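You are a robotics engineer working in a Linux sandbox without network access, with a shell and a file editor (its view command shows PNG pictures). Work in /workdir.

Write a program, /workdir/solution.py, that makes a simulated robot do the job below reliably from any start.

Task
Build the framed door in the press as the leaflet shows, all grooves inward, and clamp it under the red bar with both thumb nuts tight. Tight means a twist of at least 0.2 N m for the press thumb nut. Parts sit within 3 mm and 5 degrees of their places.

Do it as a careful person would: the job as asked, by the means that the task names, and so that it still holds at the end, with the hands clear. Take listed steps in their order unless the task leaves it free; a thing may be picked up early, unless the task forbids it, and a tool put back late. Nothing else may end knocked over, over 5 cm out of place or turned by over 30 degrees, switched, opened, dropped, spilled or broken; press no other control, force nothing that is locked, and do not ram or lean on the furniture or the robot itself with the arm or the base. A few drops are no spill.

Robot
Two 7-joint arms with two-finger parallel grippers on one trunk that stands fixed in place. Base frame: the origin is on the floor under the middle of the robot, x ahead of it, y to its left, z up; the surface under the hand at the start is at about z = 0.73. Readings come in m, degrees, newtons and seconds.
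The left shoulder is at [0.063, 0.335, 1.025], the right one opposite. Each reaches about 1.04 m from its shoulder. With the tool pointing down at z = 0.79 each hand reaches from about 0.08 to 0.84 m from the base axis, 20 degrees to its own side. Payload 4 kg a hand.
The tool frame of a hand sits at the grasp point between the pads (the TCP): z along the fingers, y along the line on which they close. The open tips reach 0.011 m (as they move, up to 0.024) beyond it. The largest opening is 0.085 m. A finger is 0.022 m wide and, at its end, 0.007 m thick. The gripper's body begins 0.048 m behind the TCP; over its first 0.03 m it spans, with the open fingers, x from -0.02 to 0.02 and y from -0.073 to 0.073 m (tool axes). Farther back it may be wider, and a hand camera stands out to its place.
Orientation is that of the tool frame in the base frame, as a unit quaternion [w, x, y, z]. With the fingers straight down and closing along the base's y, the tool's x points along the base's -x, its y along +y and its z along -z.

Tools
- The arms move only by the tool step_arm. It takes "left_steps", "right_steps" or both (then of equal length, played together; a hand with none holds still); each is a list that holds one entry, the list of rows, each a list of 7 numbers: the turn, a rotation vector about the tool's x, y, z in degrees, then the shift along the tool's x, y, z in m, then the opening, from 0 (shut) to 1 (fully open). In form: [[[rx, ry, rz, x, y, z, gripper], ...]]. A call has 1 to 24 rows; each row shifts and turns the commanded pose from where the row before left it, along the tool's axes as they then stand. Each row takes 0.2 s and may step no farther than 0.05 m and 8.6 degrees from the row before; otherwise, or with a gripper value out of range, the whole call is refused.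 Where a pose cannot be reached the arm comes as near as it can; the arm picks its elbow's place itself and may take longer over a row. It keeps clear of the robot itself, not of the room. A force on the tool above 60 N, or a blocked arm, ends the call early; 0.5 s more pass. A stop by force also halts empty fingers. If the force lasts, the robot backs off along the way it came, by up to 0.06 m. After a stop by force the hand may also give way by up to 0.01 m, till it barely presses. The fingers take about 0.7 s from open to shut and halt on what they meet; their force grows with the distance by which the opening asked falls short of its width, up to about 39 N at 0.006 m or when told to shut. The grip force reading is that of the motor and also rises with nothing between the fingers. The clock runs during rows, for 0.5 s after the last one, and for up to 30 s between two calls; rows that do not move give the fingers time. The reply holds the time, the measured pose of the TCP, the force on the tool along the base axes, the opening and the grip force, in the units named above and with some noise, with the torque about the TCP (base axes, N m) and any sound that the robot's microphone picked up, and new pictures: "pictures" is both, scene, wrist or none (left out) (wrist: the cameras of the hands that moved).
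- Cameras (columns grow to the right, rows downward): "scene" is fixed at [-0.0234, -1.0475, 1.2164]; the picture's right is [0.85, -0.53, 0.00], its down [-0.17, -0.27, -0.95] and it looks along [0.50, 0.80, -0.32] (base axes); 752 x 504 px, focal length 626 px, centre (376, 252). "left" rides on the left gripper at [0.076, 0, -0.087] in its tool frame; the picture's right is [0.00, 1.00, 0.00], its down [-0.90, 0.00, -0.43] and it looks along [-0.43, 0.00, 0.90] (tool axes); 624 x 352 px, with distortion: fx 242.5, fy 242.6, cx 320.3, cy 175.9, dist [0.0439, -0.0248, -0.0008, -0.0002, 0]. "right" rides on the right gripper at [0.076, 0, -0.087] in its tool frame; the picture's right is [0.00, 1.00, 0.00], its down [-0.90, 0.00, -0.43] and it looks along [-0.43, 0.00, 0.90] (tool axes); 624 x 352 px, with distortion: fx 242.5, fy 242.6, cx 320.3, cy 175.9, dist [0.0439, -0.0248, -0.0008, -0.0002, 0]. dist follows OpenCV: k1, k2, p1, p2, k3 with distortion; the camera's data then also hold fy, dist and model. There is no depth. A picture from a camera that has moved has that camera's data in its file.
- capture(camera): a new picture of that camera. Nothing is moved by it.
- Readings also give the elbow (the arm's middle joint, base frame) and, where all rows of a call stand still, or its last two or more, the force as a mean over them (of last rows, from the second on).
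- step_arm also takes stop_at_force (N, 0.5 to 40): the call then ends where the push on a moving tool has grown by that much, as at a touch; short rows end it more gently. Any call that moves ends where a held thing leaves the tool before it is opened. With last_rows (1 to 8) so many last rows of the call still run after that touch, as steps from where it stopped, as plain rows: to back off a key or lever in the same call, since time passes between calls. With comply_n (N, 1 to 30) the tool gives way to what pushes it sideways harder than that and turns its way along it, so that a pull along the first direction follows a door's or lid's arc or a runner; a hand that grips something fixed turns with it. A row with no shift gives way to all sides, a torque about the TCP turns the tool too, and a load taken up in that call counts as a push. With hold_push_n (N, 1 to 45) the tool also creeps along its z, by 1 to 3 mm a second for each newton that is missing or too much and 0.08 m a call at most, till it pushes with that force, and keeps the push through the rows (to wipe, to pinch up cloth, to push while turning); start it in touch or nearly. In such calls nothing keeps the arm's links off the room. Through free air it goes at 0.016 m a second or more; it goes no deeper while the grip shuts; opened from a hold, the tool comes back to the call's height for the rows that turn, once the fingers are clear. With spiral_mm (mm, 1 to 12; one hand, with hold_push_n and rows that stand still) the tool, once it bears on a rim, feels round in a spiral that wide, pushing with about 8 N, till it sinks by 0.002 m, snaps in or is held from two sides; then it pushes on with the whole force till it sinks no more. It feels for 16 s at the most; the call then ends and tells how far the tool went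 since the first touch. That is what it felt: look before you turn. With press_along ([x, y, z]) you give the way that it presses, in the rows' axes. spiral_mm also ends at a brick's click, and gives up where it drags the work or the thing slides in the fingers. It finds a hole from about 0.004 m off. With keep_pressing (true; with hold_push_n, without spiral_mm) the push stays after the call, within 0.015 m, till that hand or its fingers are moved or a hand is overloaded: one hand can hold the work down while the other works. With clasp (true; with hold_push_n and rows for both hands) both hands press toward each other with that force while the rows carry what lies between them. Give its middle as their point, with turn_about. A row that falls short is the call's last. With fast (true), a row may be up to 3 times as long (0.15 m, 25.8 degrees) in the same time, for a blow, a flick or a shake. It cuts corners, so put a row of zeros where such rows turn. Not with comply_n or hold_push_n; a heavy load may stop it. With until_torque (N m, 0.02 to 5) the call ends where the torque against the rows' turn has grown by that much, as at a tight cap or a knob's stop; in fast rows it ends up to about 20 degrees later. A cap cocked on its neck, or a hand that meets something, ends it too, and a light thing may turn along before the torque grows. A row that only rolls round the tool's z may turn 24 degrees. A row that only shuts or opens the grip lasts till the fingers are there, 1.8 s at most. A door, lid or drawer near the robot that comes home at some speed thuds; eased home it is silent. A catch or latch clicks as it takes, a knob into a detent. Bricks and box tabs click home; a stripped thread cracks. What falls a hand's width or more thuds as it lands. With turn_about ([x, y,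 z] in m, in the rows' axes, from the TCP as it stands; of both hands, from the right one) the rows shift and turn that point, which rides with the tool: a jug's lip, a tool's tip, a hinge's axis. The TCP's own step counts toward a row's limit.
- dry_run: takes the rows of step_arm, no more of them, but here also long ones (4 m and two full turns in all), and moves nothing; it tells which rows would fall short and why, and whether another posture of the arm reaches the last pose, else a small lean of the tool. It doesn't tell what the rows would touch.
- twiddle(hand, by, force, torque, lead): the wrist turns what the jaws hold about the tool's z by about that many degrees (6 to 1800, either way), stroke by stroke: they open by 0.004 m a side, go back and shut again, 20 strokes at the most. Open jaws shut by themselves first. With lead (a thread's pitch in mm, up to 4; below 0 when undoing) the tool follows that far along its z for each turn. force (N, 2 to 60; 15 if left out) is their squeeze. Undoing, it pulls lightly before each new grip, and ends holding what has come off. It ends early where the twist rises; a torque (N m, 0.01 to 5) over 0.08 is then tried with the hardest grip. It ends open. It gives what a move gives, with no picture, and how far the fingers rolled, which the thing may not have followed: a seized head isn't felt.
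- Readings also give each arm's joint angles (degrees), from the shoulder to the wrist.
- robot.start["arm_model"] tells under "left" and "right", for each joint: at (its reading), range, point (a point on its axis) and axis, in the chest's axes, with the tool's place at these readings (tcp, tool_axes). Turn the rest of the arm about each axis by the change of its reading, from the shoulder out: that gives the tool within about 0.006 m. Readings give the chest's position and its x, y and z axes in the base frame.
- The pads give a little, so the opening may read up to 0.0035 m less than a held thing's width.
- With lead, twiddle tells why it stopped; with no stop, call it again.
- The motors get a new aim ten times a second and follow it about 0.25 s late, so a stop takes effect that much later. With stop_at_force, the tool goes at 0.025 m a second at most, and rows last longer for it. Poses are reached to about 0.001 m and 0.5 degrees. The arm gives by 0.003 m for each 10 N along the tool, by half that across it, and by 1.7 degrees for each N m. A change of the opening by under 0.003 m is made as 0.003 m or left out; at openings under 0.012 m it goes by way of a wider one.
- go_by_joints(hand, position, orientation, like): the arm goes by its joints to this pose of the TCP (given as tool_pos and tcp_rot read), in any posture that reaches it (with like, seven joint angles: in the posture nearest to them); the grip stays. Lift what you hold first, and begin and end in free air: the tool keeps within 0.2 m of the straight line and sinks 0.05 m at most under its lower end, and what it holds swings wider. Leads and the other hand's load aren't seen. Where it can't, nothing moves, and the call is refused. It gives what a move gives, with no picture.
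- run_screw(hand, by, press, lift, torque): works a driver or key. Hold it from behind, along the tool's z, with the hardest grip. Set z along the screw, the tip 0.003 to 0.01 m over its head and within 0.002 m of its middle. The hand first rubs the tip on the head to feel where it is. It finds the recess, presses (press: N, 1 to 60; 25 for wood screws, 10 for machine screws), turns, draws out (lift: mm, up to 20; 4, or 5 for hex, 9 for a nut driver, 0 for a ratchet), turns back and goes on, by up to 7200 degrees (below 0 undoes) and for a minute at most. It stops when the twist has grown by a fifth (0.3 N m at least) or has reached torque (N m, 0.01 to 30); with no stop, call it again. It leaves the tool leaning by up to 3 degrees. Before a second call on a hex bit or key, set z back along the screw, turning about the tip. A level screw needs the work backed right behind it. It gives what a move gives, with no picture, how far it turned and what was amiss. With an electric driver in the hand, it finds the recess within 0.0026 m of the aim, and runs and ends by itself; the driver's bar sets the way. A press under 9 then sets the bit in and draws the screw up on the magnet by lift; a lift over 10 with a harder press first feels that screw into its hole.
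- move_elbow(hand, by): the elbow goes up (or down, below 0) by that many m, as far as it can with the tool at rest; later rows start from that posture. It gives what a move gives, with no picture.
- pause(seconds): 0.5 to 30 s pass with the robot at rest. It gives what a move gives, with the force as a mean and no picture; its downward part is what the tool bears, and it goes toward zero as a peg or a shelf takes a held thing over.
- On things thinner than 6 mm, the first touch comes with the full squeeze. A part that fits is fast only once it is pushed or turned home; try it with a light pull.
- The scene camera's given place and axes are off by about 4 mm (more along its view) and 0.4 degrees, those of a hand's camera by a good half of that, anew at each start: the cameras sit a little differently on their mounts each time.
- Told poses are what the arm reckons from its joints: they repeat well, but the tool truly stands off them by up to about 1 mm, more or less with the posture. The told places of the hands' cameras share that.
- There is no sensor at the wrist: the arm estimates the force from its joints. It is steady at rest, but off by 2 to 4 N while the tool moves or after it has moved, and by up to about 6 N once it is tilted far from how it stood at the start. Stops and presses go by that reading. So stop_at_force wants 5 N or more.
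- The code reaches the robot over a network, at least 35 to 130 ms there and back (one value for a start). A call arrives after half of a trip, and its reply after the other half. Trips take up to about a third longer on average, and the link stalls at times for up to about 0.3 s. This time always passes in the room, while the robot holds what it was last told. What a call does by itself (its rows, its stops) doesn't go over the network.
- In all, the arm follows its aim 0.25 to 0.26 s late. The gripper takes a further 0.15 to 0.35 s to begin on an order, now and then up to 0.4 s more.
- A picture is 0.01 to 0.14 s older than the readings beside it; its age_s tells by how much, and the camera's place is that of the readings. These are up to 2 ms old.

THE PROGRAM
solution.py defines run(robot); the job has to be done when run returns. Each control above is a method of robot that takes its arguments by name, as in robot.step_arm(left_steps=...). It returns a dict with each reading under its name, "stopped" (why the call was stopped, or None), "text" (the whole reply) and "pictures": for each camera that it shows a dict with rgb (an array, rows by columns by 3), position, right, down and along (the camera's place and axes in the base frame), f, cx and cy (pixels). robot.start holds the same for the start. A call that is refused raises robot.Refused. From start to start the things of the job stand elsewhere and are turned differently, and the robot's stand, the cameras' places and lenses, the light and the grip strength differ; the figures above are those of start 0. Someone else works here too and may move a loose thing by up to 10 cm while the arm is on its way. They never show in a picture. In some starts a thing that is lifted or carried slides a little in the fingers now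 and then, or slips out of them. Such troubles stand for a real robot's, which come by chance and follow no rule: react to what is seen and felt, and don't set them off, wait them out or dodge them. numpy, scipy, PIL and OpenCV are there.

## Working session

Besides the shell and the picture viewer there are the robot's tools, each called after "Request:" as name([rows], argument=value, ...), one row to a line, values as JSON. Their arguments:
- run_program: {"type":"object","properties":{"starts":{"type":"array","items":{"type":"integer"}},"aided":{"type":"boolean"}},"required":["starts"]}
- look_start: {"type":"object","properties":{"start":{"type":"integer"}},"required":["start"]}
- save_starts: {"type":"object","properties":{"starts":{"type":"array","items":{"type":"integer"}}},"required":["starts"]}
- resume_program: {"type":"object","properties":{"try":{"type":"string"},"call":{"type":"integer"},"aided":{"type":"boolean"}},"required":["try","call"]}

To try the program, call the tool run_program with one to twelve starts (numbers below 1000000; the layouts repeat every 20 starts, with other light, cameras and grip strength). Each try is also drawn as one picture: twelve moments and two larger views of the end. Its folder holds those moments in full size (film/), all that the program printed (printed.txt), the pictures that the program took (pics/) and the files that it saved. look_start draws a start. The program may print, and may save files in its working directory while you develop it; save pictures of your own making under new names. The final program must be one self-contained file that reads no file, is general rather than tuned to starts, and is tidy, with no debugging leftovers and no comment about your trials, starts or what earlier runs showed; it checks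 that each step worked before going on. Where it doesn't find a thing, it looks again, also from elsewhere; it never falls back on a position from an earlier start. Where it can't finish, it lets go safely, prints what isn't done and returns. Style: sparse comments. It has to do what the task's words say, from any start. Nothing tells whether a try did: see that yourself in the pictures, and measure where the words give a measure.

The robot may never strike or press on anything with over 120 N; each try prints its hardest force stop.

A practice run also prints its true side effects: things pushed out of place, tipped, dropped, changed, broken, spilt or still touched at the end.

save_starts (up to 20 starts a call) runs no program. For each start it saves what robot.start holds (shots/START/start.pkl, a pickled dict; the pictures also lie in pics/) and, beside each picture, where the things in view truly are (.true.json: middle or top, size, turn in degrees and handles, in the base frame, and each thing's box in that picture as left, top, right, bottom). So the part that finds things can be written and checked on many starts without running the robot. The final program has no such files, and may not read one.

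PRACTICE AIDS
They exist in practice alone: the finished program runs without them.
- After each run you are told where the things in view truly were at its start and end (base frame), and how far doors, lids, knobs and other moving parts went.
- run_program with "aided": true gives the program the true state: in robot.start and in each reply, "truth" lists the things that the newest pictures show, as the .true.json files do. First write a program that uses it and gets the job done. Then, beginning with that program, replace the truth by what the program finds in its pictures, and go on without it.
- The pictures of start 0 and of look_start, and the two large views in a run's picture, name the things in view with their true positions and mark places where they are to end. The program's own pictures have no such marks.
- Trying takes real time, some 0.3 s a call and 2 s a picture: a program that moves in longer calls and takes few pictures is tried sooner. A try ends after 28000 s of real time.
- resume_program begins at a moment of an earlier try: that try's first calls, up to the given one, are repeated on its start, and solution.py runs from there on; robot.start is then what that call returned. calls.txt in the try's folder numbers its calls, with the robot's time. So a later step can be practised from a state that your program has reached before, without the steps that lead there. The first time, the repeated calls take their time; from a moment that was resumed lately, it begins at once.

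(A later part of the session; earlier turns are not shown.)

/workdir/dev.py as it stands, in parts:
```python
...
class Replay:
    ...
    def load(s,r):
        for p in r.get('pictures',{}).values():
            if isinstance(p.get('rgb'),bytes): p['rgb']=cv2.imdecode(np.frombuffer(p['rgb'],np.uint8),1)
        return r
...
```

```bash
cd /workdir && cat dev.py fake.py t16.py t19.py par.sh sv.py lg.py x3.py; ls runs; grep -v '^    \[\|^cp\|shut' runs/017_22/notes.txt 2>/dev/null | head -120 || ls runs/017*
```

```text
import glob,pickle,sys,os,json,time
for _f in sorted(glob.glob('/workdir/src/*.py')): exec(compile(open(_f).read(),_f,'exec'))
from sheet import sheet
np.set_printoptions(precision=4,suppress=True,linewidth=170)
def logviews(run):
    out=[]
    for h,c,l in pickle.load(open(glob.glob(f'runs/{run:03d}_*')[0]+'/log.pkl','rb')):
        v=View(h,c['pictures'][h],l.get(h+'_finger_gap')); v.reading=l; out.append(v)
    return out
def draw(view,things,k=2,box=None,camera=None,others=(),mask=True):
    im=np.clip(view.rgb,0,255).astype(np.uint8)[...,::-1].copy()
    if mask:
        e=cv2.morphologyEx(view.clear,cv2.MORPH_GRADIENT,np.ones((2,2),np.uint8))>0; im[e]=(255,0,255)
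    im=cv2.resize(im,None,fx=k,fy=k,interpolation=cv2.INTER_CUBIC); allp=[]
    for s,p in things:
        i,px,n,w=visible(view,view.pose if camera is None else camera,s,p,[t for t in list(things)+list(others) if t[1] is not p]+view.screens)
        o,st=edge_offsets(view,px,n,1.5); allp+=list(px)
        for q,oo,ss in zip(px,o,st):
            cv2.circle(im,tuple(np.round(((q+.5)*k-.5)*16).astype(int)),10,(0,255,0) if abs(oo)<.8 and ss>4 else (0,0,255),-1,cv2.LINE_AA,4)
    if box=='auto' and allp:
        a=np.array(allp); box=[*(np.maximum(a.min(0)-10,0)).astype(int),*(a.max(0)+10).astype(int)]
    if box is not None and box!='auto': im=im[box[1]*k:box[3]*k,box[0]*k:box[2]*k]
    return im
def tourviews(path):
    out=[]
    for name,rgb,d in pickle.load(open(path,'rb')):
        v=View.__new__(View); v.__dict__.update(d); v.rgb=rgb.astype(np.float32); v.tones={}; v.screens=[]; out.append(v)
    return out
def truth(layout):
    out={}
    for f in glob.glob(f'shots/{layout%20}/pics/*.true.json')+glob.glob(f'shots/{layout%20}/*.true.json'):
        j=json.load(open(f))
        for t in (j if isinstance(j,list) else j.get('things',j.get('truth'))): out[t['name']]=t
    return out
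def runs(n): return sorted(glob.glob(f'runs/{n:03d}_*'))
class FakeArm:
    def __init__(s,name): s.name=name; s.offset=np.zeros(3); s.camera_error=np.eye(4)
def calviews(d):
    vs=tourviews(d+'/views.pkl'); p,cams=pickle.load(open(d+'/cal.pkl','rb'))
    for v,c in zip(vs,cams): v.pose=c
    return vs,p
def truths(d,name):
    tr=pickle.load(open(d+'/truth.pkl','rb'))
    return [t for t in tr if t['name']==name and abs(t['centre'][1])<.7 or t['name']==name=='press thumb nut']
class NoRobot:
    Refused=Exception
    def __init__(s,layout): s.start=pickle.load(open(f'/workdir/shots/{layout%20}/start.pkl','rb'))
def truebench(layout):
    b=Bench(NoRobot(layout)); pp=pickle.load(open('/workdir/press.pkl','rb'))[layout%20]
    b.press=Thing('press',PRESS,level(*pp[:2,3],.748,90)); b.things=[b.press]; seen={}
    for f in glob.glob(f'/workdir/shots/{layout%20}/pics/*.true.json'):
        j=json.load(open(f))
        for t in (j if isinstance(j,list) else j.get('things',j.get('truth'))): seen[t['name'],tuple(t['centre'])]=t
    for d in glob.glob('/workdir/runs/006_start*'):
        if int(d.split('start')[1])%20==layout%20:
            for t in pickle.load(open(d+'/truth.pkl','rb')): seen[t['name'],tuple(t['centre'])]=t
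    N={'door stile':'lower stile','door rail':'rail','clamp bar':'bar','press thumb nut':'nut','centre panel':'panel','rail holder':'holder','loose tenon':'tenon','leaflet':'leaflet'}
    for t in seen.values():
        n=N.get(t['name'])
        if not n or t['centre'][1]>pp[1,3]+.62: continue
        if n=='lower stile' and t['tilt']>90: n='upper stile'
        p=level(*t['centre'],t['yaw'])
        if n=='leaflet': p=p@shift(0,-.068,-.145)
        if any(q.name==n and np.linalg.norm(q.pose[:3,3]-p[:3,3])<.01 for q in b.things): continue
        b.things.append(Thing(n,KIT[n][0],p))
        if n=='panel': b.things.append(Thing('stand',STAND,level(*p[:2,3],.742,t['yaw'])))
    if not b.loose('leaflet'): b.things.append(Thing('leaflet',LEAFLET,level(pp[0,3]+.07,pp[1,3]+.39,.73,-90)))
    if not b.loose('holder'):
        T=b.loose('tenon'); c=np.mean([t.pose[:3,3] for t in T],0); b.things.append(Thing('holder',HOLDER,level(*c[:2],.739,-90+wrap(yaw_of(T[0].pose)+90,180))@shift(0,.024,0)))
    return b

class End(Exception): pass
class Replay:
    """gives back the recorded replies, whatever is asked"""
    Refused=type('Refused',(Exception,),{})
    def __init__(s,d,stop=1e9):
        s.log=pickle.load(open(d+'/log.pkl','rb')); s.i=0; s.stop=stop; s.d=d; s.start=s.load(s.log[0][2])
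    def load(s,r):
        for p in r.get('pictures',{}).values():
            if isinstance(p.get('rgb'),bytes): p['rgb']=cv2.imdecode(np.frombuffer(p['rgb'],np.uint8),1)
        return r
    def __getattr__(s,name):
        def call(**k):
            s.i+=1
            if s.i>=len(s.log) or s.i>s.stop: raise End()
            n,a,r=s.log[s.i]
            if n!=name: raise End(f'{s.i} {n} {name}')
            return s.load(r)
        return call
def sights(d):
    out=[]
    for r in pickle.load(open(d+'/sights.pkl','rb')):
        v=View.__new__(View); v.__dict__.update(r['view']); v.rgb=cv2.imdecode(np.frombuffer(r['png'],np.uint8),1).astype(np.float32); v.tones={}; v.screens=[(SC(b),p) for b,p in r['screens']]
        v.clear=cv2.imdecode(np.frombuffer(r['clear'],np.uint8),0)
        r['view']=v; r['things']=[(n,SH(n),p,f) for n,p,f in r['things']]; out.append(r)
    return out
def SH(n): return {'press':PRESS,'stand':STAND}.get(n) or KIT[n][0]
def SC(b):
    s=Shape(); s.boxes=b; return s
exec(open('dev.py').read())
def note(*a,**k): pass
def trace(*a,**k): pass
class Fake:
    """perfect kinematics, no pictures"""
    class Refused(Exception): pass
    def __init__(s,layout):
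        s.start=dict(NoRobot(layout).start); s.start['pictures']={}; s.r=dict(s.start); s.T={}; s.n=0; s.rows=0; s.hook=None
        for h in HANDS:
            w,x,y,z=s.r[h+'_tcp_rot']; s.T[h]=frame(Rotation.from_quat([x,y,z,w]).as_matrix(),s.r[h+'_tool_pos'])
    def step_arm(s,**k):
        s.n+=1
        for h in HANDS:
            for r in k.get(h+'_steps',[[]])[0]:
                assert np.linalg.norm(r[3:6])<=.05 and np.linalg.norm(r[:3])<=8.6,r
                s.T[h]=s.T[h]@twist([*r[3:6],*r[:3]]); s.r[h+'_finger_gap']=r[6]*.085; s.rows+=1
            T=s.T[h]; x,y,z,w=Rotation.from_matrix(T[:3,:3]).as_quat(); s.r[h+'_tcp_rot']=[w,x,y,z]; s.r[h+'_tool_pos']=T[:3,3].copy()
            sh=np.array([.063,.335*(1 if h=='left' else -1),1.025]); wr=T[:3,3]-WRIST*T[:3,2]; sp=wr-sh; L=np.linalg.norm(sp); al=sp/L
            sag=np.arccos(np.clip((L*L+FOREARM**2-UPPER_ARM**2)/(2*L*FOREARM),-1,1))
            s.r[h+'_elbow']=wr-FOREARM*(al*np.cos(sag)-unit(EZ-al*al[2])*np.sin(sag))
        if s.hook: s.hook(s)
        return dict(s.r,stopped=None)
def fakebench(L):
    t=truebench(L); b=Bench(Fake(L)); b.things=t.things; b.press=t.press; return b
exec(open('fake.py').read())
OK=Fit(np.zeros(18),np.zeros(18),[100],[100])
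def refine(views,shape,pose,*a,**k): return pose,OK
Hand.measure=lambda s: OK
Hand.check=lambda s,g: OK
W=[0]
_hi=Hand.__init__
def hi(s,b,m): _hi(s,b,m); W[0]=m.width
Hand.__init__=hi
def hook(f):
    for h in HANDS:
        if f.r[h+'_finger_gap']==0: f.r[h+'_finger_gap']=W[0]
for L in (range(int(sys.argv[1]),20,2) if len(sys.argv)<3 else map(int,sys.argv[1:])):
    b=fakebench(L); b.robot.hook=hook; out=[]; t0=time.time()
    for a in b.arms: b.park(a)
    for st in STEPS:
        n0=b.robot.n; goal=b.press.pose@st.home
        try:
            m=choose(b,st); tag='D' if b.robot.n>n0 else ''
            h=Hand(b,m); h.take(); h.bring(m.goal,st.entry); far=np.linalg.norm(h.helper.tool[:3,3]-goal[:3,3])
            h.lower(m.goal,0,10); h.release(); m.thing.pose=m.goal; m.thing.fixed=True
            out.append(f"{st.name[:1]}{tag}:{m.arm.name[0].upper()}{h.arm.stance[4]:.0f}/{m.cost:.1f}"+('/NOWATCH' if far>.4 else ''))
            if st.name=='tenon':
                try: W[0]=0; pressing_pose(b,m.thing,place(m.goal,(0,0,.019)),.02)
                except Trouble: out.append('NOPRESS')
        except Trouble as e:
            if len(sys.argv)>2: import traceback; traceback.print_exc()
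            out.append(f'[{st.label}: {e}]'); t=b.loose(st.name)[0]; t.pose=goal; t.fixed=True
            b2=fakebench(L); b2.things=b.things; b2.press=b.press; b=b2; b.robot.hook=hook
    print(L,b.press.pose[:2,3].round(2),round(time.time()-t0),b.robot.rows,*out,flush=True)
exec(open('dev.py').read())
# coarse in-hand search on stored sights with made-up slides
rng=np.random.default_rng(int(sys.argv[1])); d=runs(17)[int(sys.argv[1])]; S=sights(d)
for a,b in zip(S,S[1:]):
    if a['tag']!='measure' or a['k'] or b['call']!=a['call']: continue
    sh=SH(a['name']); true=a['pose']; others=[(s,p) for i,(n,s,p,f) in enumerate(a['things']) if i!=a['index']]; tool=true@inv(a['grip']); out=[]; t=time.time()
    R=np.linalg.norm(sh.hi); 
    for k in range(4):
        dd=np.array([rng.uniform(-.01,.01),0,rng.uniform(-.012,.003),0,rng.uniform(-10,10),0]); g=slid(a['grip'],dd)
        grid=[(x,0,z,0,p,0) for x in np.arange(-10,11)*.0014 for z in np.arange(-3,12)*.0014 for p in np.linspace(-12,12,2*int(R*140+2)+1)]
        poses=[tool@slid(g,x) for x in grid]; i=likeliest([a['view'],b['view']],sh,poses,others)
        c=corners([np.array([sh.lo,sh.hi])]); out.append(round(1e3*np.linalg.norm(place(poses[i],c)-place(true,c),axis=1).max(),1))
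    print(a['call'],a['name'],len(grid),round((time.time()-t)/4,1),*out)
export OPENBLAS_NUM_THREADS=1
timeout 560 python $1 0 > o1.txt 2>&1 &
timeout 560 python $1 1 > o2.txt 2>&1
wait; cat o1.txt o2.txt
exec(open('dev.py').read())
# sv.py run[_start] scale cols box|-|auto calls[a|b][r]...
a=sys.argv[1].split('_'); d=glob.glob(f'runs/{int(a[0]):03d}_*'+(a[1] if len(a)>1 else ''))[0]; k=int(sys.argv[2]); ims=[]
S=sights(d)
for c in sys.argv[5:]:
    raw='r' in c
    for s in S:
        if s['call']!=int(c.rstrip('abr')) or ('a' in c and s['k']) or ('b' in c and not s['k']): continue
        v=s['view']; T=[(sh,s['pose'] if i==s['index'] else p) for i,(n,sh,p,f) in enumerate(s['things']) if i==s['index'] or (f and n!='stand')]
        if sys.argv[4]=='-': box=None
        elif sys.argv[4][0]=='z':
            w=int(sys.argv[4][1:]); sh=SH(s['name']); c0=v.project(place(s['pose'],(0,0,sh.lo[2]*.7))); c0=np.clip(c0,(w,w*.75),(624-w,352-w*.75)); box=[int(c0[0]-w),int(c0[1]-w*.75),int(c0[0]+w),int(c0[1]+w*.75)]
        else: box=[int(x) for x in sys.argv[4].split(',')]
        ims.append(draw(v,[] if raw else T,k,box,mask=not raw))
sheet(ims,'v/a.png',int(sys.argv[3]),1)
exec(open('dev.py').read())
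d=glob.glob(f'runs/{int(sys.argv[1]):03d}_*'+(sys.argv[4] if len(sys.argv)>4 else ''))[0]; log=pickle.load(open(d+'/log.pkl','rb'))
for i in range(int(sys.argv[2]),min(int(sys.argv[3])+1,len(log))):
    n,k,r=log[i]; h=k.get('hand') or ('left' if 'left_steps' in k else 'right'); rows=np.array(k[h+'_steps'][0]) if h+'_steps' in k else np.zeros((1,7))
    if n=='dry_run': print(i,n,r); continue
    w,x,y,z=r[h+'_tcp_rot']; st=stance_of(frame(Rotation.from_quat([x,y,z,w]).as_matrix(),r[h+'_tool_pos']))
    print(i,n,h[0],len(rows),'sum',(rows[:,3:6].sum(0)*1e3).round(1),rows[:,:3].sum(0).round(1),{a:b for a,b in k.items() if 'steps' not in a and a not in('pictures','hand')},'t',r['clock'],(st[:3]*1e3).round(1),st[3:].round(2),r[h+'_wrist_force'],r[h+'_moment'],r[h+'_finger_gap'],r['stopped'] or '',{a:b for a,b in r.items() if not a.startswith(('left','right','chest','pictures','truth','clock','stopped','text'))} or '')
def run(robot):
    a=Arm(robot.r,'right'); P=lambda t: say(t,a.stance.round(4),a.aim[:3,3].round(4),round(np.linalg.norm(place(a.tool,-WRIST*EZ)-a.shoulder),4),[v for q,v in a.reply.items() if 'reach' in q],a.stopped,np.round(a.joints))
    a.follow([np.array([.6,-.1,1.1,90,0])]); P('a')
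    for x in (.65,.66,.67,.72):
        a.follow([np.array([x,-.1,1.1,90,0])]); P(x)
    say(a.reply['text'][-900:])
    a.follow([np.array([.55,-.1,1.1,90,0])]); P('back')
    for like in ([-33,5.4,0,82,0,92.6,122.7],):
        r=robot.r.go_by_joints(hand='right',position=[.36,-.52,1.15],orientation=Rotation.from_matrix(pose_of(np.array([0,0,0,90,0.]))[:3,:3]).as_quat()[[3,0,1,2]].tolist(),like=like); a.read(r); a.resume(); P('joints')
    a.follow([np.array([.40,-.52,1.15,90,0])]); P('after')
002_start3
003_start3
004_start3
005_start11
005_start17
006_start20
006_start21
006_start22
006_start23
006_start24
006_start25
006_start26
006_start27
006_start28
006_start29
007_start22
008_start22
009_start22
010_start22
011_start22
012_start22
013_start22
014_start22
015_start22
015_start23
016_start22
016_start23
016_start24
017_start22
017_start24
018_start22
019_start0
```

View /workdir/start0/pics/000_scene.png

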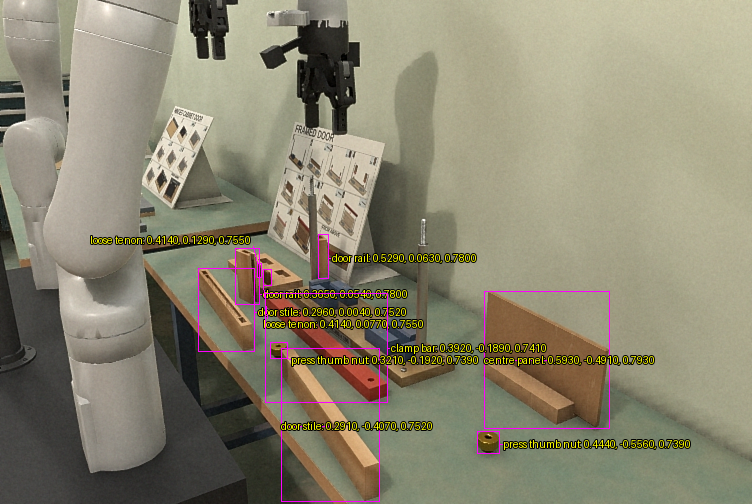

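```bash
cd /workdir && grep -v '^    \[\|^cp\|shut' runs/017_start22/notes.txt | cut -c1-170; echo; grep -v '^    \[\|^cp\|shut' runs/017_start24/notes.txt | cut -c1-170 | tail -32
```

```text
missing []
== lower stile right [-90.   3.]
16 hover lower stile r d[-0.3 0 0.2 0 0 0] 185/185
26 measure lower stile r 70/72 200/296 118/121 705/778 v[-0.6 -0.1 2.0 0 -1.2 0] e[-0.2 0.1 0]
28 lower lower stile r off[0 0.3 17.2 -0.1 -0.3 -0.2] gap18.1 F[2.0 1.0 -1.0] 
32 checked lower stile r 185/185 296/310 271/282 653/714 v[0.2 0.1 0.4 -0.2 0 0.1] e[-0.1 0.1 0]
== lower right tenon left [90. 11.]
37 hover tenon l d[-0.4 -0.2 0 0 0 1.5] 79/105
48 measure tenon l 43/44 87/108 308/316 734/815 v[-0.7 0 0.2 0 0.7 0] e[0.2 -0.6 -0.1]
50 lower tenon l off[-0.1 -0.5 14.0 -0.2 -0.2 0.1] gap8.0 F[-1.0 2.0 -2.0] row 7 
57 seat tenon l off[-0.3 -0.5 9.3 -0.2 0.1 0.1] gap8.0 F[-1.0 2.0 -1.0] 
61 checked tenon l 47/97 51/89 329/338 740/827 v[0.1 0.1 0 0.5 -0.6 0.2] e[0.3 -0.3 -0.3]
== lower left tenon right [-90.  11.]
64 hover tenon r d[-0.6 0.1 0.1 0 0 -2.2] 87/105
73 measure tenon r 41/42 72/101 302/310 756/841 v[-0.6 -0.1 1.2 0 0.8 0] e[-0.3 -0.1 0.1]
75 lower tenon r off[0.1 -0.3 11.8 -0.2 -0.4 0.2] gap8.0 F[2.0 2.0 -1.0] row 8 
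82 seat tenon r off[0.3 -0.1 9.1 -0.1 -0.3 0.2] gap8.0 F[1.0 2.0 -1.0] 
86 checked tenon r 88/107 91/114 350/357 741/840 v[-0.1 0 9.2 0.2 -1.2 0] e[0 0 0]
pressed 0.0003066692545369287
99 checked tenon r 85/97 80/97 327/341 754/840 v[0.3 0.6 0 -1.3 -0.8 -0.1] e[-0.2 0 0]
== right rail right [90. 11.]
101 hover rail r d[0 0.1 -0.4 0 0 0.4] 207/209
111 measure rail r 149/153 107/111 291/303 701/763 v[0 -0.1 0.3 -0.1 0.2 0] e[0.4 0.2 -0.1]
113 lower rail r off[0.1 -0.9 8.4 0.2 -0.1 -0.2] gap18.1 F[2.0 0 -1.0] row 9 
117 seat rail r off[0.4 -0.6 8.3 0.2 -0.1 -0.2] gap18.1 F[2.0 0 0] 
121 checked rail r 205/209 164/174 330/348 705/759 v[0.6 0 8.2 0 0.1 0.1] e[0.5 0.1 0.1]
pressed 0.0004304681736543303
133 checked rail r 189/194 161/174 264/289 703/759 v[0.4 0.6 0.3 0.1 -0.1 0.4] e[0.5 0.2 0.1]
== left rail left [90.  7.]
136 hover rail l d[-0.2 0.4 -0.2 0 0 0.6] 166/166
146 measure rail l 12/29 167/199 379/459 590/621 v[-0.2 0.2 0.2 0 0.1 0] e[0.2 -0.4 0]
148 lower rail l off[0.3 0.1 0.3 0 -0.1 -0.2] gap18.1 F[0 2.0 3.0] 
150 seat rail l off[0.6 -0.3 0.5 0 -0.2 -0.1] gap18.1 F[-1.0 2.0 -2.0] 
154 checked rail l 67/90 216/252 549/622 612/658 v[-0.1 -0.8 0.3 0.2 -0.1 0.3] e[0.4 -0.5 0.2]
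== panel right [-90.   3.]
157 hover panel r d[-1.1 -0.1 0.1 0 0 0] 59/68
167 measure panel r 29/30 98/137 333/352 596/640 v[0.6 -0.2 2.6 0.1 -0.2 0] e[0 -0.3 -0.2]
169 sweep panel r off[-0.2 -6.7 110.9 6.6 -0.1 -0.3] gap6.1 F[1.0 2.0 -2.0] 
170 sweep panel r off[-0.2 -5.9 105.0 6.5 0 -0.3] gap6.1 F[1.0 0 -1.0] 
171 sweep panel r off[-0.3 -10.2 104.1 6.7 0 -0.3] gap6.1 F[1.0 1.0 0] 
172 sweep panel r off[-0.1 0.2 100.4 0 -0.1 -0.2] gap6.1 F[-1.0 1.0 0] 
174 measure panel r 25/30 87/138 324/347 589/641 v[-0.1 0 1.3 0 0.4 0] e[-0.1 -0.3 -0.1]
176 lower panel r off[0.4 -0.1 -1.1 -0.2 -0.3 -0.1] gap6.1 F[2.0 1.0 3.0] 
180 checked panel r 60/68 73/78 295/303 526/570 v[-0.1 0.4 -1.5 0.4 0.2 0] e[-0.2 -0.8 0.3]
== upper right tenon left [90.  3.]
183 hover tenon l d[-0.5 0.1 0 0 0 -2.3] 81/105
193 measure tenon l 29/31 65/97 278/333 726/790 v[-0.6 0 0.4 0 0.4 0] e[0.1 0.8 0.1]
195 lower tenon l off[0.1 0.6 10.3 0.6 -0.3 0] gap8.0 F[-2.0 1.0 -2.0] row 9 
203 seat tenon l off[-0.1 0 0.5 0.2 -0.1 0] gap8.0 F[0 1.0 -1.0] 
207 checked tenon l 79/97 73/96 304/348 719/790 v[0 -0.4 -0.3 -0.1 -1.2 -0.1] e[0 0.4 0]
== upper left tenon left [-90.   3.]
209 hover tenon l d[0.2 -0.4 0 0 0 0.8] 86/105
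219 measure tenon l 25/33 70/93 280/322 329/347 v[0.4 0.3 1.1 0 -1.3 0] e[-0.1 -0.5 0.2]
221 lower tenon l off[0.1 0.9 12.7 0.4 0 0.1] gap8.0 F[0 2.0 0] row 7 
229 seat tenon l off[0.1 0.2 0.3 0.2 0.2 0.1] gap8.0 F[-1.0 0 0] 
233 checked tenon l 85/97 77/96 312/355 343/361 v[-0.3 -0.5 -0.1 0.3 -0.8 -0.1] e[0.1 -0.4 0.4]
== upper stile left [-90.   3.]
235 hover upper stile l d[0.4 0.1 -0.1 0 0 0] 79/79
244 measure upper stile l 25/27 160/166 114/132 530/566 v[0.7 0.1 3.3 0.1 -3.2 0.1] e[0 -0.6 -0.3]
246 lower upper stile l off[-0.2 -0.7 0.6 -0.2 -0.1 0] gap18.1 F[-3.0 3.0 4.0] 
250 checked upper stile l 67/68 179/183 238/249 529/566 v[0.2 -0.1 0.2 -0.6 -0.1 0.1] e[-0.1 -0.4 0.1]
== red bar right [90.  3.]
253 hover bar r d[0.3 -0.1 0 0 0 0] 82/83
264 measure bar r 35/35 154/169 33/33 278/297 v[0.6 -0.1 1.7 -0.1 -0.1 0] e[0.1 1.2 1.0]
266 lower bar r off[1.1 0.4 -0.1 0.1 -0.5 0.1] gap30 F[2.0 2.0 2.0] 
270 checked bar r 85/87 154/166 86/88 237/262 v[0.2 -0.9 0.5 0.8 0.1 0] e[0.1 0.3 -0.1]
== right nut right [-70.   0.]
274 hover nut r d[0.3 -0.6 0.2 0 0 0] 81/99
285 measure nut r 37/55 50/70 302/335 20/26 v[0.1 -0.3 0.2 0 -1.7 0] e[0.2 -1.1 0.2]

98 lower rail l off[-0.1 -0.1 0.2 -0.2 0 -0.1] gap18.0 F[0 1.0 5.0] 
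101 seat rail l off[-0.5 -0.1 0.3 -0.2 0 -0.1] gap18.0 F[0 2.0 2.0] 
105 checked rail l 207/209 142/174 208/223 704/745 v[0.5 0.3 0.3 0 -0.1 0] e[0.1 0.2 0.2]
== left rail left [-90.   7.]
108 hover rail l d[0.6 -0.8 0 0 0 -0.1] 209/209
118 measure rail l 152/152 91/97 293/301 685/759 v[0.4 0.1 -0.1 -0.3 0.1 0.1] e[-0.2 -0.2 0.2]
120 lower rail l off[-0.4 0.2 0.5 0.1 -0.1 -0.2] gap18.0 F[0 0 6.0] 
122 seat rail l off[-0.3 0.2 0.4 0.1 -0.3 -0.2] gap18.0 F[1.0 2.0 2.0] 
126 checked rail l 208/209 140/174 325/344 691/759 v[-0.2 0 0.4 0 0.2 -0.1] e[-0.1 -0.2 0.4]
== panel right [-90.   3.]
131 hover panel r d[0.3 0.8 0 0 0 -0.5] 48/68
140 measure panel r 27/30 123/132 328/338 488/520 v[0.3 -0.1 -1.0 0 0.2 0] e[0.1 0.3 -0.3]
142 sweep panel r off[0.3 -5.7 110.2 6.9 0.3 0.2] gap5.9 F[0 0 -1.0] 
143 sweep panel r off[0.2 -6.0 107.2 6.9 -0.2 0.4] gap5.9 F[0 -1.0 2.0] 
144 sweep panel r off[0 -9.5 106.7 7.1 -0.4 0.4] gap5.9 F[-2.0 -1.0 3.0] 
145 sweep panel r off[0.3 0.6 101.2 0.4 0.2 -0.1] gap5.9 F[1.0 0 -1.0] 
147 measure panel r 18/30 113/146 308/319 495/518 v[0.3 0 0.2 0 -0.3 -0.1] e[0 0 -0.4]
149 lower panel r off[1.2 -0.5 0.4 -0.2 0 0] gap5.9 F[-1.0 0 6.0] 
153 checked panel r 66/68 55/78 264/273 453/481 v[1.6 -0.3 -0.9 0 -0.4 0] e[-0.1 -0.1 0.2]
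== upper right tenon right [90. 27.]
155 hover tenon r d[0.2 -0.4 0 0 0 -0.7] 75/103
165 measure tenon r 36/52 87/104 212/218 464/523 v[0.4 -0.1 0.6 0 -0.3 0] e[0.2 -0.1 -0.5]
167 lower tenon r off[-0.1 1.0 12.1 0.1 0 0] gap7.9 F[-1.0 0 0] row 7 
172 seat tenon r off[0 0.4 9.4 0.1 -0.1 -0.1] gap7.9 F[-1.0 2.0 -1.0] 
176 checked tenon r 92/107 84/104 237/245 473/523 v[-0.3 -0.2 9.6 -0.3 0 0] e[0 0.1 -0.2]
pressed -0.000816272857481648
189 checked tenon r 76/95 68/88 297/332 461/523 v[-0.4 -0.5 -0.5 -0.1 0.8 0.2] e[-0.1 0 0.5]
== upper left tenon left [90. 11.]
192 hover tenon l d[-0.6 0.2 0 0 0 -1.0] 79/103
202 measure tenon l 15/16 54/66 338/388 564/596 v[0.1 0.5 -0.5 0 0.1 0] e[0.5 -0.2 0.2]
204 lower tenon l off[0.2 1.0 16.4 -0.1 -0.2 0] gap7.9 F[0 1.0 0] row 5 
206 measure tenon l 2/2 50/63 353/402 558/596 v[0 0.1 -1.0 0 -0.4 0] e[0.6 -0.3 0.3]
```

```bash
cd /workdir && cat runs/018_start22/notes.txt | cut -c1-300 | head -40; cat runs/017_start22/printed.txt | tail -40 | cut -c1-400; ls runs/017_start22
```

```text
1 lower nut r off[-0.1 -0.5 10.5 -0.3 0 0.1] gap26.0 F[4.0 -1.0 -2.0] 
3 measure nut r 40/54 47/68 267/298 16/22 v[0.1 0.2 -0.1 0 -0.3 0] e[0 -1.1 0.2]
{'stopped': None, 'clock': 643.1, 'right_tool_pos': [0.4827, -0.2077, 0.9983], 'right_tcp_rot': [0.005, 0.819, -0.574, 0.012], 'right_wrist_force': [2.2, 0.3, -0.7], 'right_mean force': [2.31, 0.22, -0.7], 'right_moment': [0.07, 0.29, -0.02], 'right_finger_gap': 0.0389, 'right_gripper_force': 0.0, '
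4 tw nut r off[0.2 -0.9 9.8 -0.1 -0.7 -0.1] gap38.9 F[2.0 0 -1.0] 
[{'name': 'press thumb nut', 'centre': [0.294, -0.442, 0.739], 'size': [0.026, 0.026, 0.018], 'yaw': -26.0, 'tilt': 0, 'foot_top_z': [0.73, 0.748]}, {'name': 'press thumb nut', 'centre': [0.483, -0.208, 0.976], 'size': [0.026, 0.026, 0.018], 'yaw': 12.0, 'tilt': 0, 'foot_top_z': [0.967, 0.985]}]
{'stopped': None, 'clock': 704.6, 'right_tool_pos': [0.4833, -0.2077, 0.9951], 'right_tcp_rot': [-0.001, -0.256, 0.967, -0.008], 'right_wrist_force': [0.4, 1.4, -1.3], 'right_mean force': [0.39, 1.39, -1.3], 'right_moment': [-0.19, -0.02, 0.08], 'right_finger_gap': 0.0384, 'right_gripper_force': 0.2
6 tw nut r off[-1.5 -1.0 6.6 -1.8 -1.1 -80.4] gap38.4 F[0 1.0 -1.0] 
[{'name': 'press thumb nut', 'centre': [0.294, -0.442, 0.739], 'size': [0.026, 0.026, 0.018], 'yaw': -26.0, 'tilt': 0, 'foot_top_z': [0.73, 0.748]}, {'name': 'press thumb nut', 'centre': [0.483, -0.208, 0.973], 'size': [0.026, 0.026, 0.018], 'yaw': -75.0, 'tilt': 0, 'foot_top_z': [0.964, 0.982]}]
{'stopped': None, 'clock': 777.9, 'right_tool_pos': [0.4831, -0.2079, 0.9933], 'right_tcp_rot': [-0.005, -0.252, 0.968, -0.005], 'right_wrist_force': [1.5, 0.1, -0.6], 'right_mean force': [1.57, 0.12, -0.63], 'right_moment': [0.09, 0.2, 0.04], 'right_finger_gap': 0.0384, 'right_gripper_force': 0.1, 
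8 tw nut r off[-1.5 -0.6 4.8 -1.2 -1.1 -80.8] gap38.4 F[2.0 0 -1.0] 
[{'name': 'press thumb nut', 'centre': [0.294, -0.442, 0.739], 'size': [0.026, 0.026, 0.018], 'yaw': -26.0, 'tilt': 0, 'foot_top_z': [0.73, 0.748]}, {'name': 'press thumb nut', 'centre': [0.483, -0.208, 0.97], 'size': [0.026, 0.026, 0.018], 'yaw': 105.0, 'tilt': 0, 'foot_top_z': [0.961, 0.979]}]
{'stopped': 'the twist at the wrist rose to the torque asked for', 'clock': 805.5, 'right_tool_pos': [0.4832, -0.2078, 0.9933], 'right_tcp_rot': [0.006, 0.841, -0.54, -0.001], 'right_wrist_force': [1.3, -1.1, -0.6], 'right_mean force': [1.34, -1.0, -0.71], 'right_moment': [0.18, 0.17, -0.11], 'right
10 tw nut r off[0.5 -1.0 4.8 0.9 -1.9 4.5] gap38.4 F[1.0 -1.0 -1.0] t the 
[{'name': 'press thumb nut', 'centre': [0.294, -0.442, 0.739], 'size': [0.026, 0.026, 0.018], 'yaw': -26.0, 'tilt': 0, 'foot_top_z': [0.73, 0.748]}, {'name': 'press thumb nut', 'centre': [0.483, -0.208, 0.969], 'size': [0.026, 0.026, 0.018], 'yaw': -47.0, 'tilt': 0, 'foot_top_z': [0.96, 0.978]}]
{'stopped': 'the twist at the wrist rose to the torque asked for', 'clock': 820.3, 'right_tool_pos': [0.4832, -0.2078, 0.9932], 'right_tcp_rot': [-0.006, -0.663, 0.749, 0.0], 'right_wrist_force': [0.1, 1.8, -1.0], 'right_mean force': [0.12, 1.72, -0.99], 'right_moment': [-0.25, 0.06, -0.02], 'right_
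12 tw nut r off[-0.2 -1.2 4.7 0.3 -1.8 -27.0] gap38.9 F[0 2.0 -1.0] t the 
[{'name': 'press thumb nut', 'centre': [0.294, -0.442, 0.739], 'size': [0.026, 0.026, 0.018], 'yaw': -26.0, 'tilt': 0, 'foot_top_z': [0.73, 0.748]}, {'name': 'press thumb nut', 'centre': [0.483, -0.208, 0.969], 'size': [0.026, 0.026, 0.018], 'yaw': -47.0, 'tilt': 0, 'foot_top_z': [0.96, 0.978]}]
calls.txt
cp_0.pkl
cp_1.pkl
cp_10.pkl
cp_2.pkl
cp_3.pkl
cp_4.pkl
cp_5.pkl
cp_6.pkl
cp_7.pkl
cp_8.pkl
cp_9.pkl
cp_h0.pkl
cp_h1.pkl
cp_h10.pkl
cp_h2.pkl
cp_h3.pkl
cp_h4.pkl
cp_h5.pkl
cp_h6.pkl
cp_h7.pkl
cp_h8.pkl
cp_h9.pkl
film
film.png
log.pkl
notes.txt
pics
printed.txt
sights.pkl
solution.py
```

```bash
cd /workdir && python - <<'E'
import pickle
log=pickle.load(open('runs/018_start22/log.pkl','rb'))
for n,k,r in log:
    if n=='twiddle':
        print(k,{a:b for a,b in r.items() if not a.startswith(('left_','right_','chest','pictures','truth'))})
log=pickle.load(open('runs/019_start0/log.pkl','rb'))
print(len(log))
E
cat runs/019_start0/notes.txt | cut -c1-600; cat runs/017_start22/printed.txt | head; tail -3 runs/017_start22/calls.txt; grep -n "^    \[" runs/017_start22/notes.txt | sed -n 1,40p
```

```text
{'hand': 'right', 'by': 360, 'lead': 1.25, 'torque': 0.3, 'force': 15} {'stopped': None, 'clock': 643.1, 'fingers rolled': 360.0, 'strokes': 3}
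{'hand': 'right', 'by': 1800, 'lead': 1.25, 'torque': 0.3, 'force': 15} {'stopped': None, 'clock': 704.6, 'fingers rolled': 800.0, 'strokes': 5}
{'hand': 'right', 'by': 1800, 'lead': 1.25, 'torque': 0.3, 'force': 15} {'stopped': None, 'clock': 777.9, 'fingers rolled': 900.0, 'strokes': 6}
{'hand': 'right', 'by': 1800, 'lead': 1.25, 'torque': 0.3, 'force': 15} {'stopped': 'the twist at the wrist rose to the torque asked for', 'clock': 805.5, 'fingers rolled': 141.0, 'strokes': 3}
{'hand': 'right', 'by': 1800, 'lead': 1.25, 'torque': 0.3, 'force': 15} {'stopped': 'the twist at the wrist rose to the torque asked for', 'clock': 820.3, 'fingers rolled': 29.0, 'strokes': 2}
1
a [ 0.5995 -0.1001  1.1006 89.9998 -0.2431] [ 0.5997 -0.1001  1.1004] 0.7033 [] None [ 17.  43. -20.  35.  14. 103.  62.]
0.65 [ 0.6276 -0.1008  1.1049 90.1584  0.4038] [ 0.65 -0.1   1.1 ] 0.7331 ['row 2 (row 2: joint 6 at its end (1 is at the shoulder); short by 0.008 m and 0.0 degrees)'] None [ 21.  54.  -8.  11.   7. 117.  67.]
0.66 [ 0.6274 -0.1008  1.1051 90.1559  0.4844] [ 0.66 -0.1   1.1 ] 0.7348 ['row 1 (row 1: joint 6 at its end (1 is at the shoulder); short by 0.009 m and 0.0 degrees)'] None [ 21.  54.  -7.   9.   7. 118.  68.]
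0.67 [ 0.6274 -0.1009  1.1053 90.1559  0.4844] [ 0.67 -0.1   1.1 ] 0.7349 ['row 1 (row 1: joint 6 at its end (1 is at the shoulder); short by 0.009 m and 0.0 degrees)'] None [ 21.  55.  -7.   8.   7. 119.  68.]
0.72 [ 0.6274 -0.1009  1.1053 90.1559  0.4844] [ 0.72 -0.1   1.1 ] 0.7349 ['row 1 (row 1: joint 6 at its end (1 is at the shoulder); short by 0.024 m and 0.0 degrees)'] None [ 21.  55.  -7.   8.   7. 119.  68.]
1928]
left_tcp_rot: [0.001, 0.0, 1.0, 0.0]
left_wrist_force: [-0.2, -0.5, 1.7]
left_moment: [0.14, 0.02, 0.0]
left_finger_gap: 0.0851
left_gripper_force: 0.0
left_joint angles: [33.1, 6.2, -1.1, 73.1, 0.1, 100.8, 145.8]
left_elbow: [0.1011, 0.3099, 1.443]
right_tool_pos: [0.6274, -0.1009, 1.1053]
right_tcp_rot: [-0.006, 0.706, 0.708, -0.012]
right_wrist_force: [-32.2, -3.1, -3.7]
right_moment: [0.27, -0.65, -0.2]
right_finger_gap: 0.0805
right_gripper_force: 0.0
right_joint angles: [21.3, 54.9, -7.2, 7.5, 6.6, 119.3, 67.7]
right_elbow: [0.382, -0.2099, 1.2669]
right hand out of reach, approached as far as the arm can: row 1 (row 1: joint 6 at its end (1 is at the shoulder); short by 0.024 m and 0.0 degrees)
right joints allow a turn about the tool's z of: [240.0, -100.0]
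chest position: [-0.001, -0.0001, 1.025]
chest axes: [[1.0, 0.0, 0.0011], [0.0, 1.0, 0.0002], [-0.0011, -0.0002, 1.0]]
back [ 4.74200e-01 -1.01300e-01  1.09830e+00  8.99996e+01 -8.10000e-02] [ 0.55 -0.1   1.1 ] 0.609 [] None [26. 22. -5. 70.  2. 88. 60.]
joints [ 0.3598 -0.52    1.15   90.1621 -0.1621] [ 0.3598 -0.52    1.15  ] 0.5601 [] None [-28.   6.   5.  82.  -0.  93. 123.]
after [ 4.00500e-01 -5.19500e-01  1.15000e+00  9.01621e+01 -2.00000e-04] [ 0.4001 -0.5199  1.15  ] 0.5831 [] None [-30.  11.  -1.  76.   0.  94. 119.]
284 603.7 s step_arm
285 604.9 s step_arm
286 606.2 s step_arm
17:    [-0.2, 0.2, 13.9] [-1.0, 1.1, -6.0] [-1, 1, 5] 
18:    [0.0, 0.2, 12.3] [-1.9, 2.0, -12.0] [-2, 3, 11] 
19:    [-0.5, 0.7, 11.5] [-3.0, 3.3, -17.2] [0, 3, 16] 
20:    [-0.3, 0.8, 9.3] [-3.1, 3.8, -20.4] [-1, 2, 19] 
21:    [-0.3, 0.8, 9.2] [-3.4, 3.8, -22.5] [-2, 3, 21] 
22:    [-0.4, 0.9, 9.2] [-3.9, 3.9, -24.5] [-2, 3, 24] 
32:    [0.0, 0.0, 11.7] [-1.1, -1.1, -6.0] [1, 3, 7] 
33:    [-0.1, -0.1, 11.6] [-2.2, -1.9, -12.0] [0, 0, 15] 
34:    [-0.2, -0.3, 11.2] [-3.2, -2.8, -15.5] [0, 0, 18] 
35:    [-0.5, -0.1, 9.2] [-4.0, -3.5, -18.0] [1, 1, 19] 
36:    [-0.5, -0.1, 9.2] [-4.2, -4.0, -20.0] [0, 0, 22] 
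37:    [-0.5, -0.2, 9.1] [-4.7, -4.6, -22.0] [0, 0, 25] 
40:    [-0.1, -0.4, 9.6] [-1.0, -1.1, -6.0] [2, 2, 5] 
41:    [-0.3, -0.6, 9.4] [-2.3, -2.1, -12.0] [2, 2, 12] 
42:    [-0.4, -0.7, 9.3] [-3.2, -3.0, -18.0] [1, 1, 19] 
43:    [0.5, -0.5, 8.9] [-4.4, -4.0, -24.0] [1, 2, 26] 
44:    [-1.2, -1.1, 2.3] [-6.1, -5.0, -30.0] [0, 2, 28] 
45:    [-1.9, -1.0, 0.0] [-7.1, -5.6, -36.0] [-1, 0, 33] 
46:    [-1.7, -0.6, -0.2] [-7.8, -6.8, -42.0] [-2, 1, 40] 
56:    [-0.5, 0.4, 8.3] [-1.4, -0.6, -6.0] [2, 0, 10] 
57:    [-0.8, 0.2, 8.3] [-2.4, -1.4, -11.6] [1, 0, 19] 
58:    [-0.8, 0.2, 8.3] [-2.6, -1.5, -13.6] [1, 0, 22] 
61:    [-0.6, 0.1, 8.5] [-1.4, -0.6, -6.0] [3, 0, 3] 
62:    [-0.5, -0.1, 7.0] [-2.1, -1.1, -12.0] [3, 0, 12] 
63:    [0.8, 0.8, 6.5] [-2.9, -1.5, -18.0] [3, 0, 22] 
64:    [-0.2, 0.9, 2.0] [-4.5, -2.2, -24.0] [3, 0, 26] 
65:    [0.1, 0.1, -0.1] [-5.3, -3.0, -30.0] [2, -1, 32] 
66:    [-0.2, -0.3, -0.4] [-6.8, -3.8, -36.0] [2, -2, 42] 
76:    [-0.3, -0.2, 0.1] [-1.3, 0.7, -6.0] [-2, 2, 14] 
99:    [-0.6, 0.4, 9.8] [-1.0, 1.1, -6.0] [-1, 1, 5] 
100:    [-1.0, 0.5, 9.7] [-1.3, 2.0, -12.0] [0, 1, 10] 
101:    [-0.6, 0.7, 7.4] [-1.2, 2.7, -17.5] [0, 2, 16] 
102:    [-0.7, 0.9, 4.3] [-1.1, 3.1, -20.9] [0, 2, 16] 
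103:    [0.1, 0.9, 1.1] [-0.7, 3.3, -24.3] [-2, 0, 16] 
104:    [-0.5, 0.9, -0.4] [-1.4, 3.1, -27.4] [-2, 0, 18] 
105:    [-0.1, 0.8, -0.4] [-1.3, 2.7, -29.6] [-2, 2, 21] 
115:    [-1.1, 0.1, 12.7] [-1.3, 0.7, -6.0] [-1, 2, 10] 
116:    [-0.8, 0.2, 9.8] [-2.2, 1.4, -11.7] [-2, 2, 14] 
117:    [-1.3, 0.1, 7.8] [-3.0, 1.8, -15.6] [-2, 2, 17] 
118:    [-1.6, 0.4, 5.0] [-3.4, 2.0, -18.5] [-2, 1, 18] 
```

View /workdir/runs/017_start22/film.png

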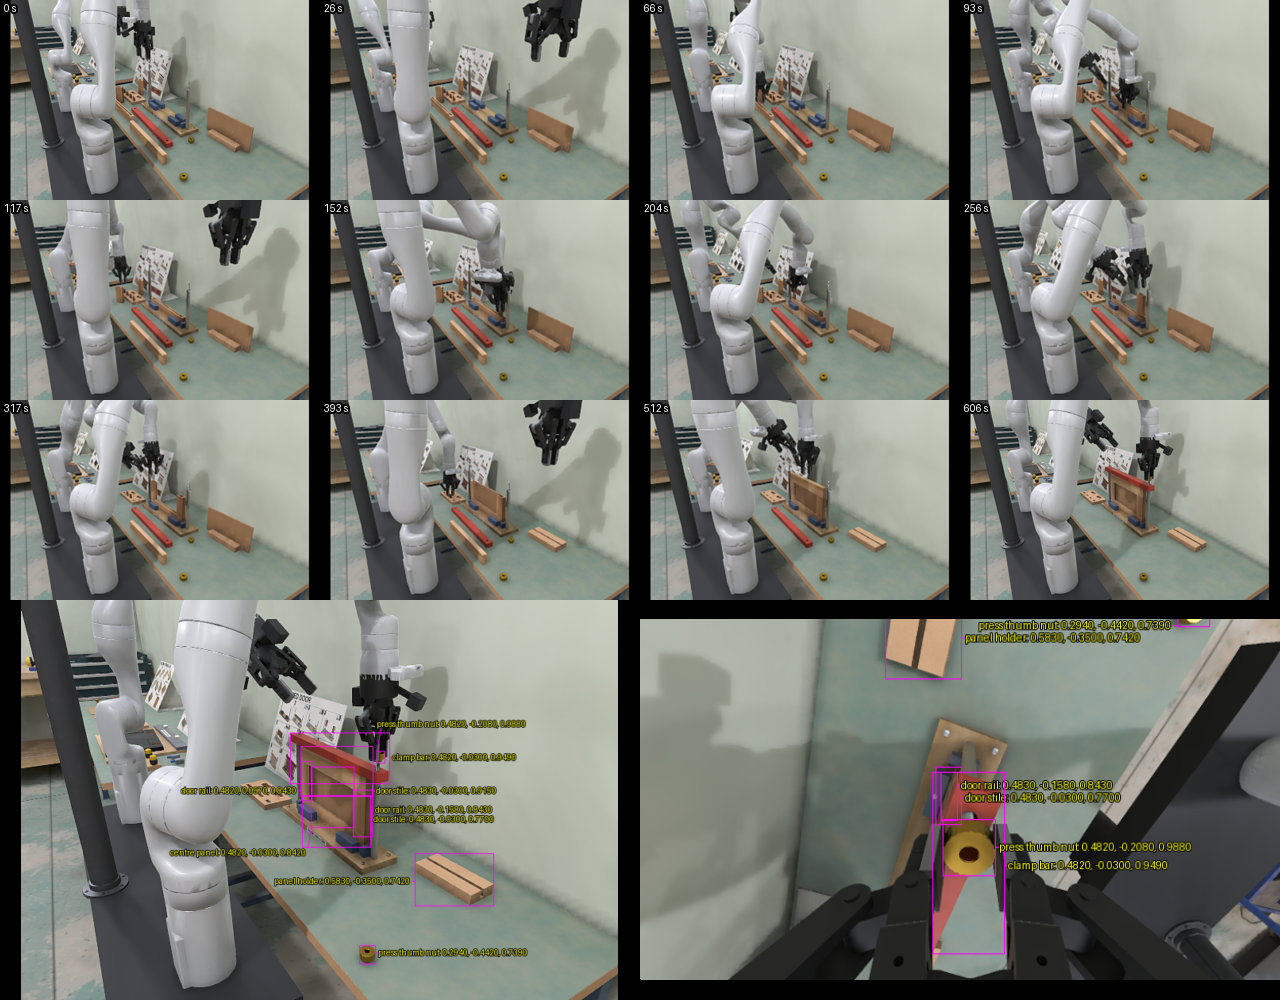

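```bash
cd /workdir && python - <<'E'
import pickle,glob,re,collections
C=collections.Counter()
for f in glob.glob('runs/*/log.pkl'):
    try: log=pickle.load(open(f,'rb'))
    except Exception as e: continue
    for e in log:
        if len(e)!=3 or not isinstance(e[2],dict) or not isinstance(e[0],str): continue
        n,k,r=e
        for a,b in r.items():
            if a.startswith(('left_','right_','chest','pictures','truth','clock','text')) or b is None or 'allow a turn' in a: continue
            C[n,a,re.sub(r'[\d.]+','#',str(b))[:260]]+=1
for k,v in sorted(C.items()): print(v,k)
E
cat runs/00[2-5]*/printed.txt | grep -i "short\|other" | cut -c1-400 | head -20
```

```text
1 ('left', 'left hand out of reach, approached as far as the arm can', 'row # (row #: joint # at its end (# is at the shoulder); short by # m and # degrees)')
1 ('start', 'arm_model', "{'left': {'at': [#, #, -#, #, #, #, #], 'range': [[-#, #], [-#, #], [-#, #], [#, #], [-#, #], [-#, #], [-#, #]], 'point': [[#, #, -#], [#, #, #], [#, #, #], [#, #, #], [#, #, #], [#, #, #], [#, #, #]], 'axis': [[#, #, -#], [#, #, #], [#, -#, #], [#, #, -#], [#")
7 ('start', 'arm_model', "{'left': {'at': [#, -#, #, #, #, #, #], 'range': [[-#, #], [-#, #], [-#, #], [#, #], [-#, #], [-#, #], [-#, #]], 'point': [[#, #, -#], [#, #, #], [#, #, #], [#, #, #], [#, #, #], [#, #, #], [#, #, #]], 'axis': [[#, #, -#], [#, -#, #], [#, #, #], [#, #, -#], [#")
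2 ('start', 'arm_model', "{'left': {'at': [-#, #, #, #, -#, #, -#], 'range': [[-#, #], [-#, #], [-#, #], [#, #], [-#, #], [-#, #], [-#, #]], 'point': [[#, #, -#], [#, #, #], [#, #, #], [#, #, #], [#, #, #], [#, #, #], [#, #, #]], 'axis': [[#, #, -#], [-#, #, #], [#, #, #], [-#, #, #], ")
2 ('start', 'arm_model', "{'left': {'at': [-#, #, -#, #, #, #, #], 'range': [[-#, #], [-#, #], [-#, #], [#, #], [-#, #], [-#, #], [-#, #]], 'point': [[#, #, -#], [#, #, #], [#, #, #], [#, #, #], [#, #, #], [#, #, #], [#, #, #]], 'axis': [[#, #, -#], [-#, #, #], [#, #, #], [#, #, -#], [")
1 ('step_arm', 'left hand out of reach, approached as far as the arm can', 'row # (row #: joint #, # at its end (# is at the shoulder); short by # m and # degrees)')
1 ('step_arm', 'right hand out of reach, approached as far as the arm can', 'row # (row #: the arm would meet the other arm; short by # m and # degrees)')
12 ('step_arm', 'stopped', "stopped in row # (left hand): the force on the tool changed by as much as was asked; the commanded pose now lies on the row's line, as far along as the tool got")
1 ('step_arm', 'stopped', 'stopped in row # (left hand): the force on the tool passed its limit at # N (the readings are from after the stop); the commanded pose is now the measured one')
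7 ('step_arm', 'stopped', "stopped in row # (right hand): the force on the tool changed by as much as was asked; the commanded pose now lies on the row's line, as far along as the tool got")
1 ('step_arm', 'stopped', 'stopped in row # (right hand): the held thing left the tool; the commanded pose is now the measured one')
1 ('step_arm', 'stopped in row 11 (left hand)', "the force on the tool changed by as much as was asked; the commanded pose now lies on the row's line, as far along as the tool got")
1 ('step_arm', 'stopped in row 5 (left hand)', "the force on the tool changed by as much as was asked; the commanded pose now lies on the row's line, as far along as the tool got")
1 ('step_arm', 'stopped in row 5 (left hand)', 'the force on the tool passed its limit at # N (the readings are from after the stop); the commanded pose is now the measured one')
1 ('step_arm', 'stopped in row 5 (right hand)', 'the held thing left the tool; the commanded pose is now the measured one')
1 ('step_arm', 'stopped in row 6 (left hand)', "the force on the tool changed by as much as was asked; the commanded pose now lies on the row's line, as far along as the tool got")
5 ('step_arm', 'stopped in row 7 (left hand)', "the force on the tool changed by as much as was asked; the commanded pose now lies on the row's line, as far along as the tool got")
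2 ('step_arm', 'stopped in row 7 (right hand)', "the force on the tool changed by as much as was asked; the commanded pose now lies on the row's line, as far along as the tool got")
2 ('step_arm', 'stopped in row 8 (left hand)', "the force on the tool changed by as much as was asked; the commanded pose now lies on the row's line, as far along as the tool got")
1 ('step_arm', 'stopped in row 8 (right hand)', "the force on the tool changed by as much as was asked; the commanded pose now lies on the row's line, as far along as the tool got")
2 ('step_arm', 'stopped in row 9 (left hand)', "the force on the tool changed by as much as was asked; the commanded pose now lies on the row's line, as far along as the tool got")
4 ('step_arm', 'stopped in row 9 (right hand)', "the force on the tool changed by as much as was asked; the commanded pose now lies on the row's line, as far along as the tool got")
1 ('step_arm', 'stops so far', '#, the hardest at # N')
5 ('twiddle', 'fingers rolled', '#')
2 ('twiddle', 'stopped', 'the twist at the wrist rose to the torque asked for')
5 ('twiddle', 'strokes', '#')
{'stopped': None, 'text': 'right hand would fall short: row 2 (row 2: joint 4 at its end (1 is at the shoulder); short by 0.722 m and 0.0 degrees; no clear posture reaches the last pose from here)', 'right hand would fall short': 'row 2 (row 2: joint 4 at its end (1 is at the shoulder); short by 0.722 m and 0.0 degrees; no clear posture reaches the last pose from here)', 'pictures': {}}
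```

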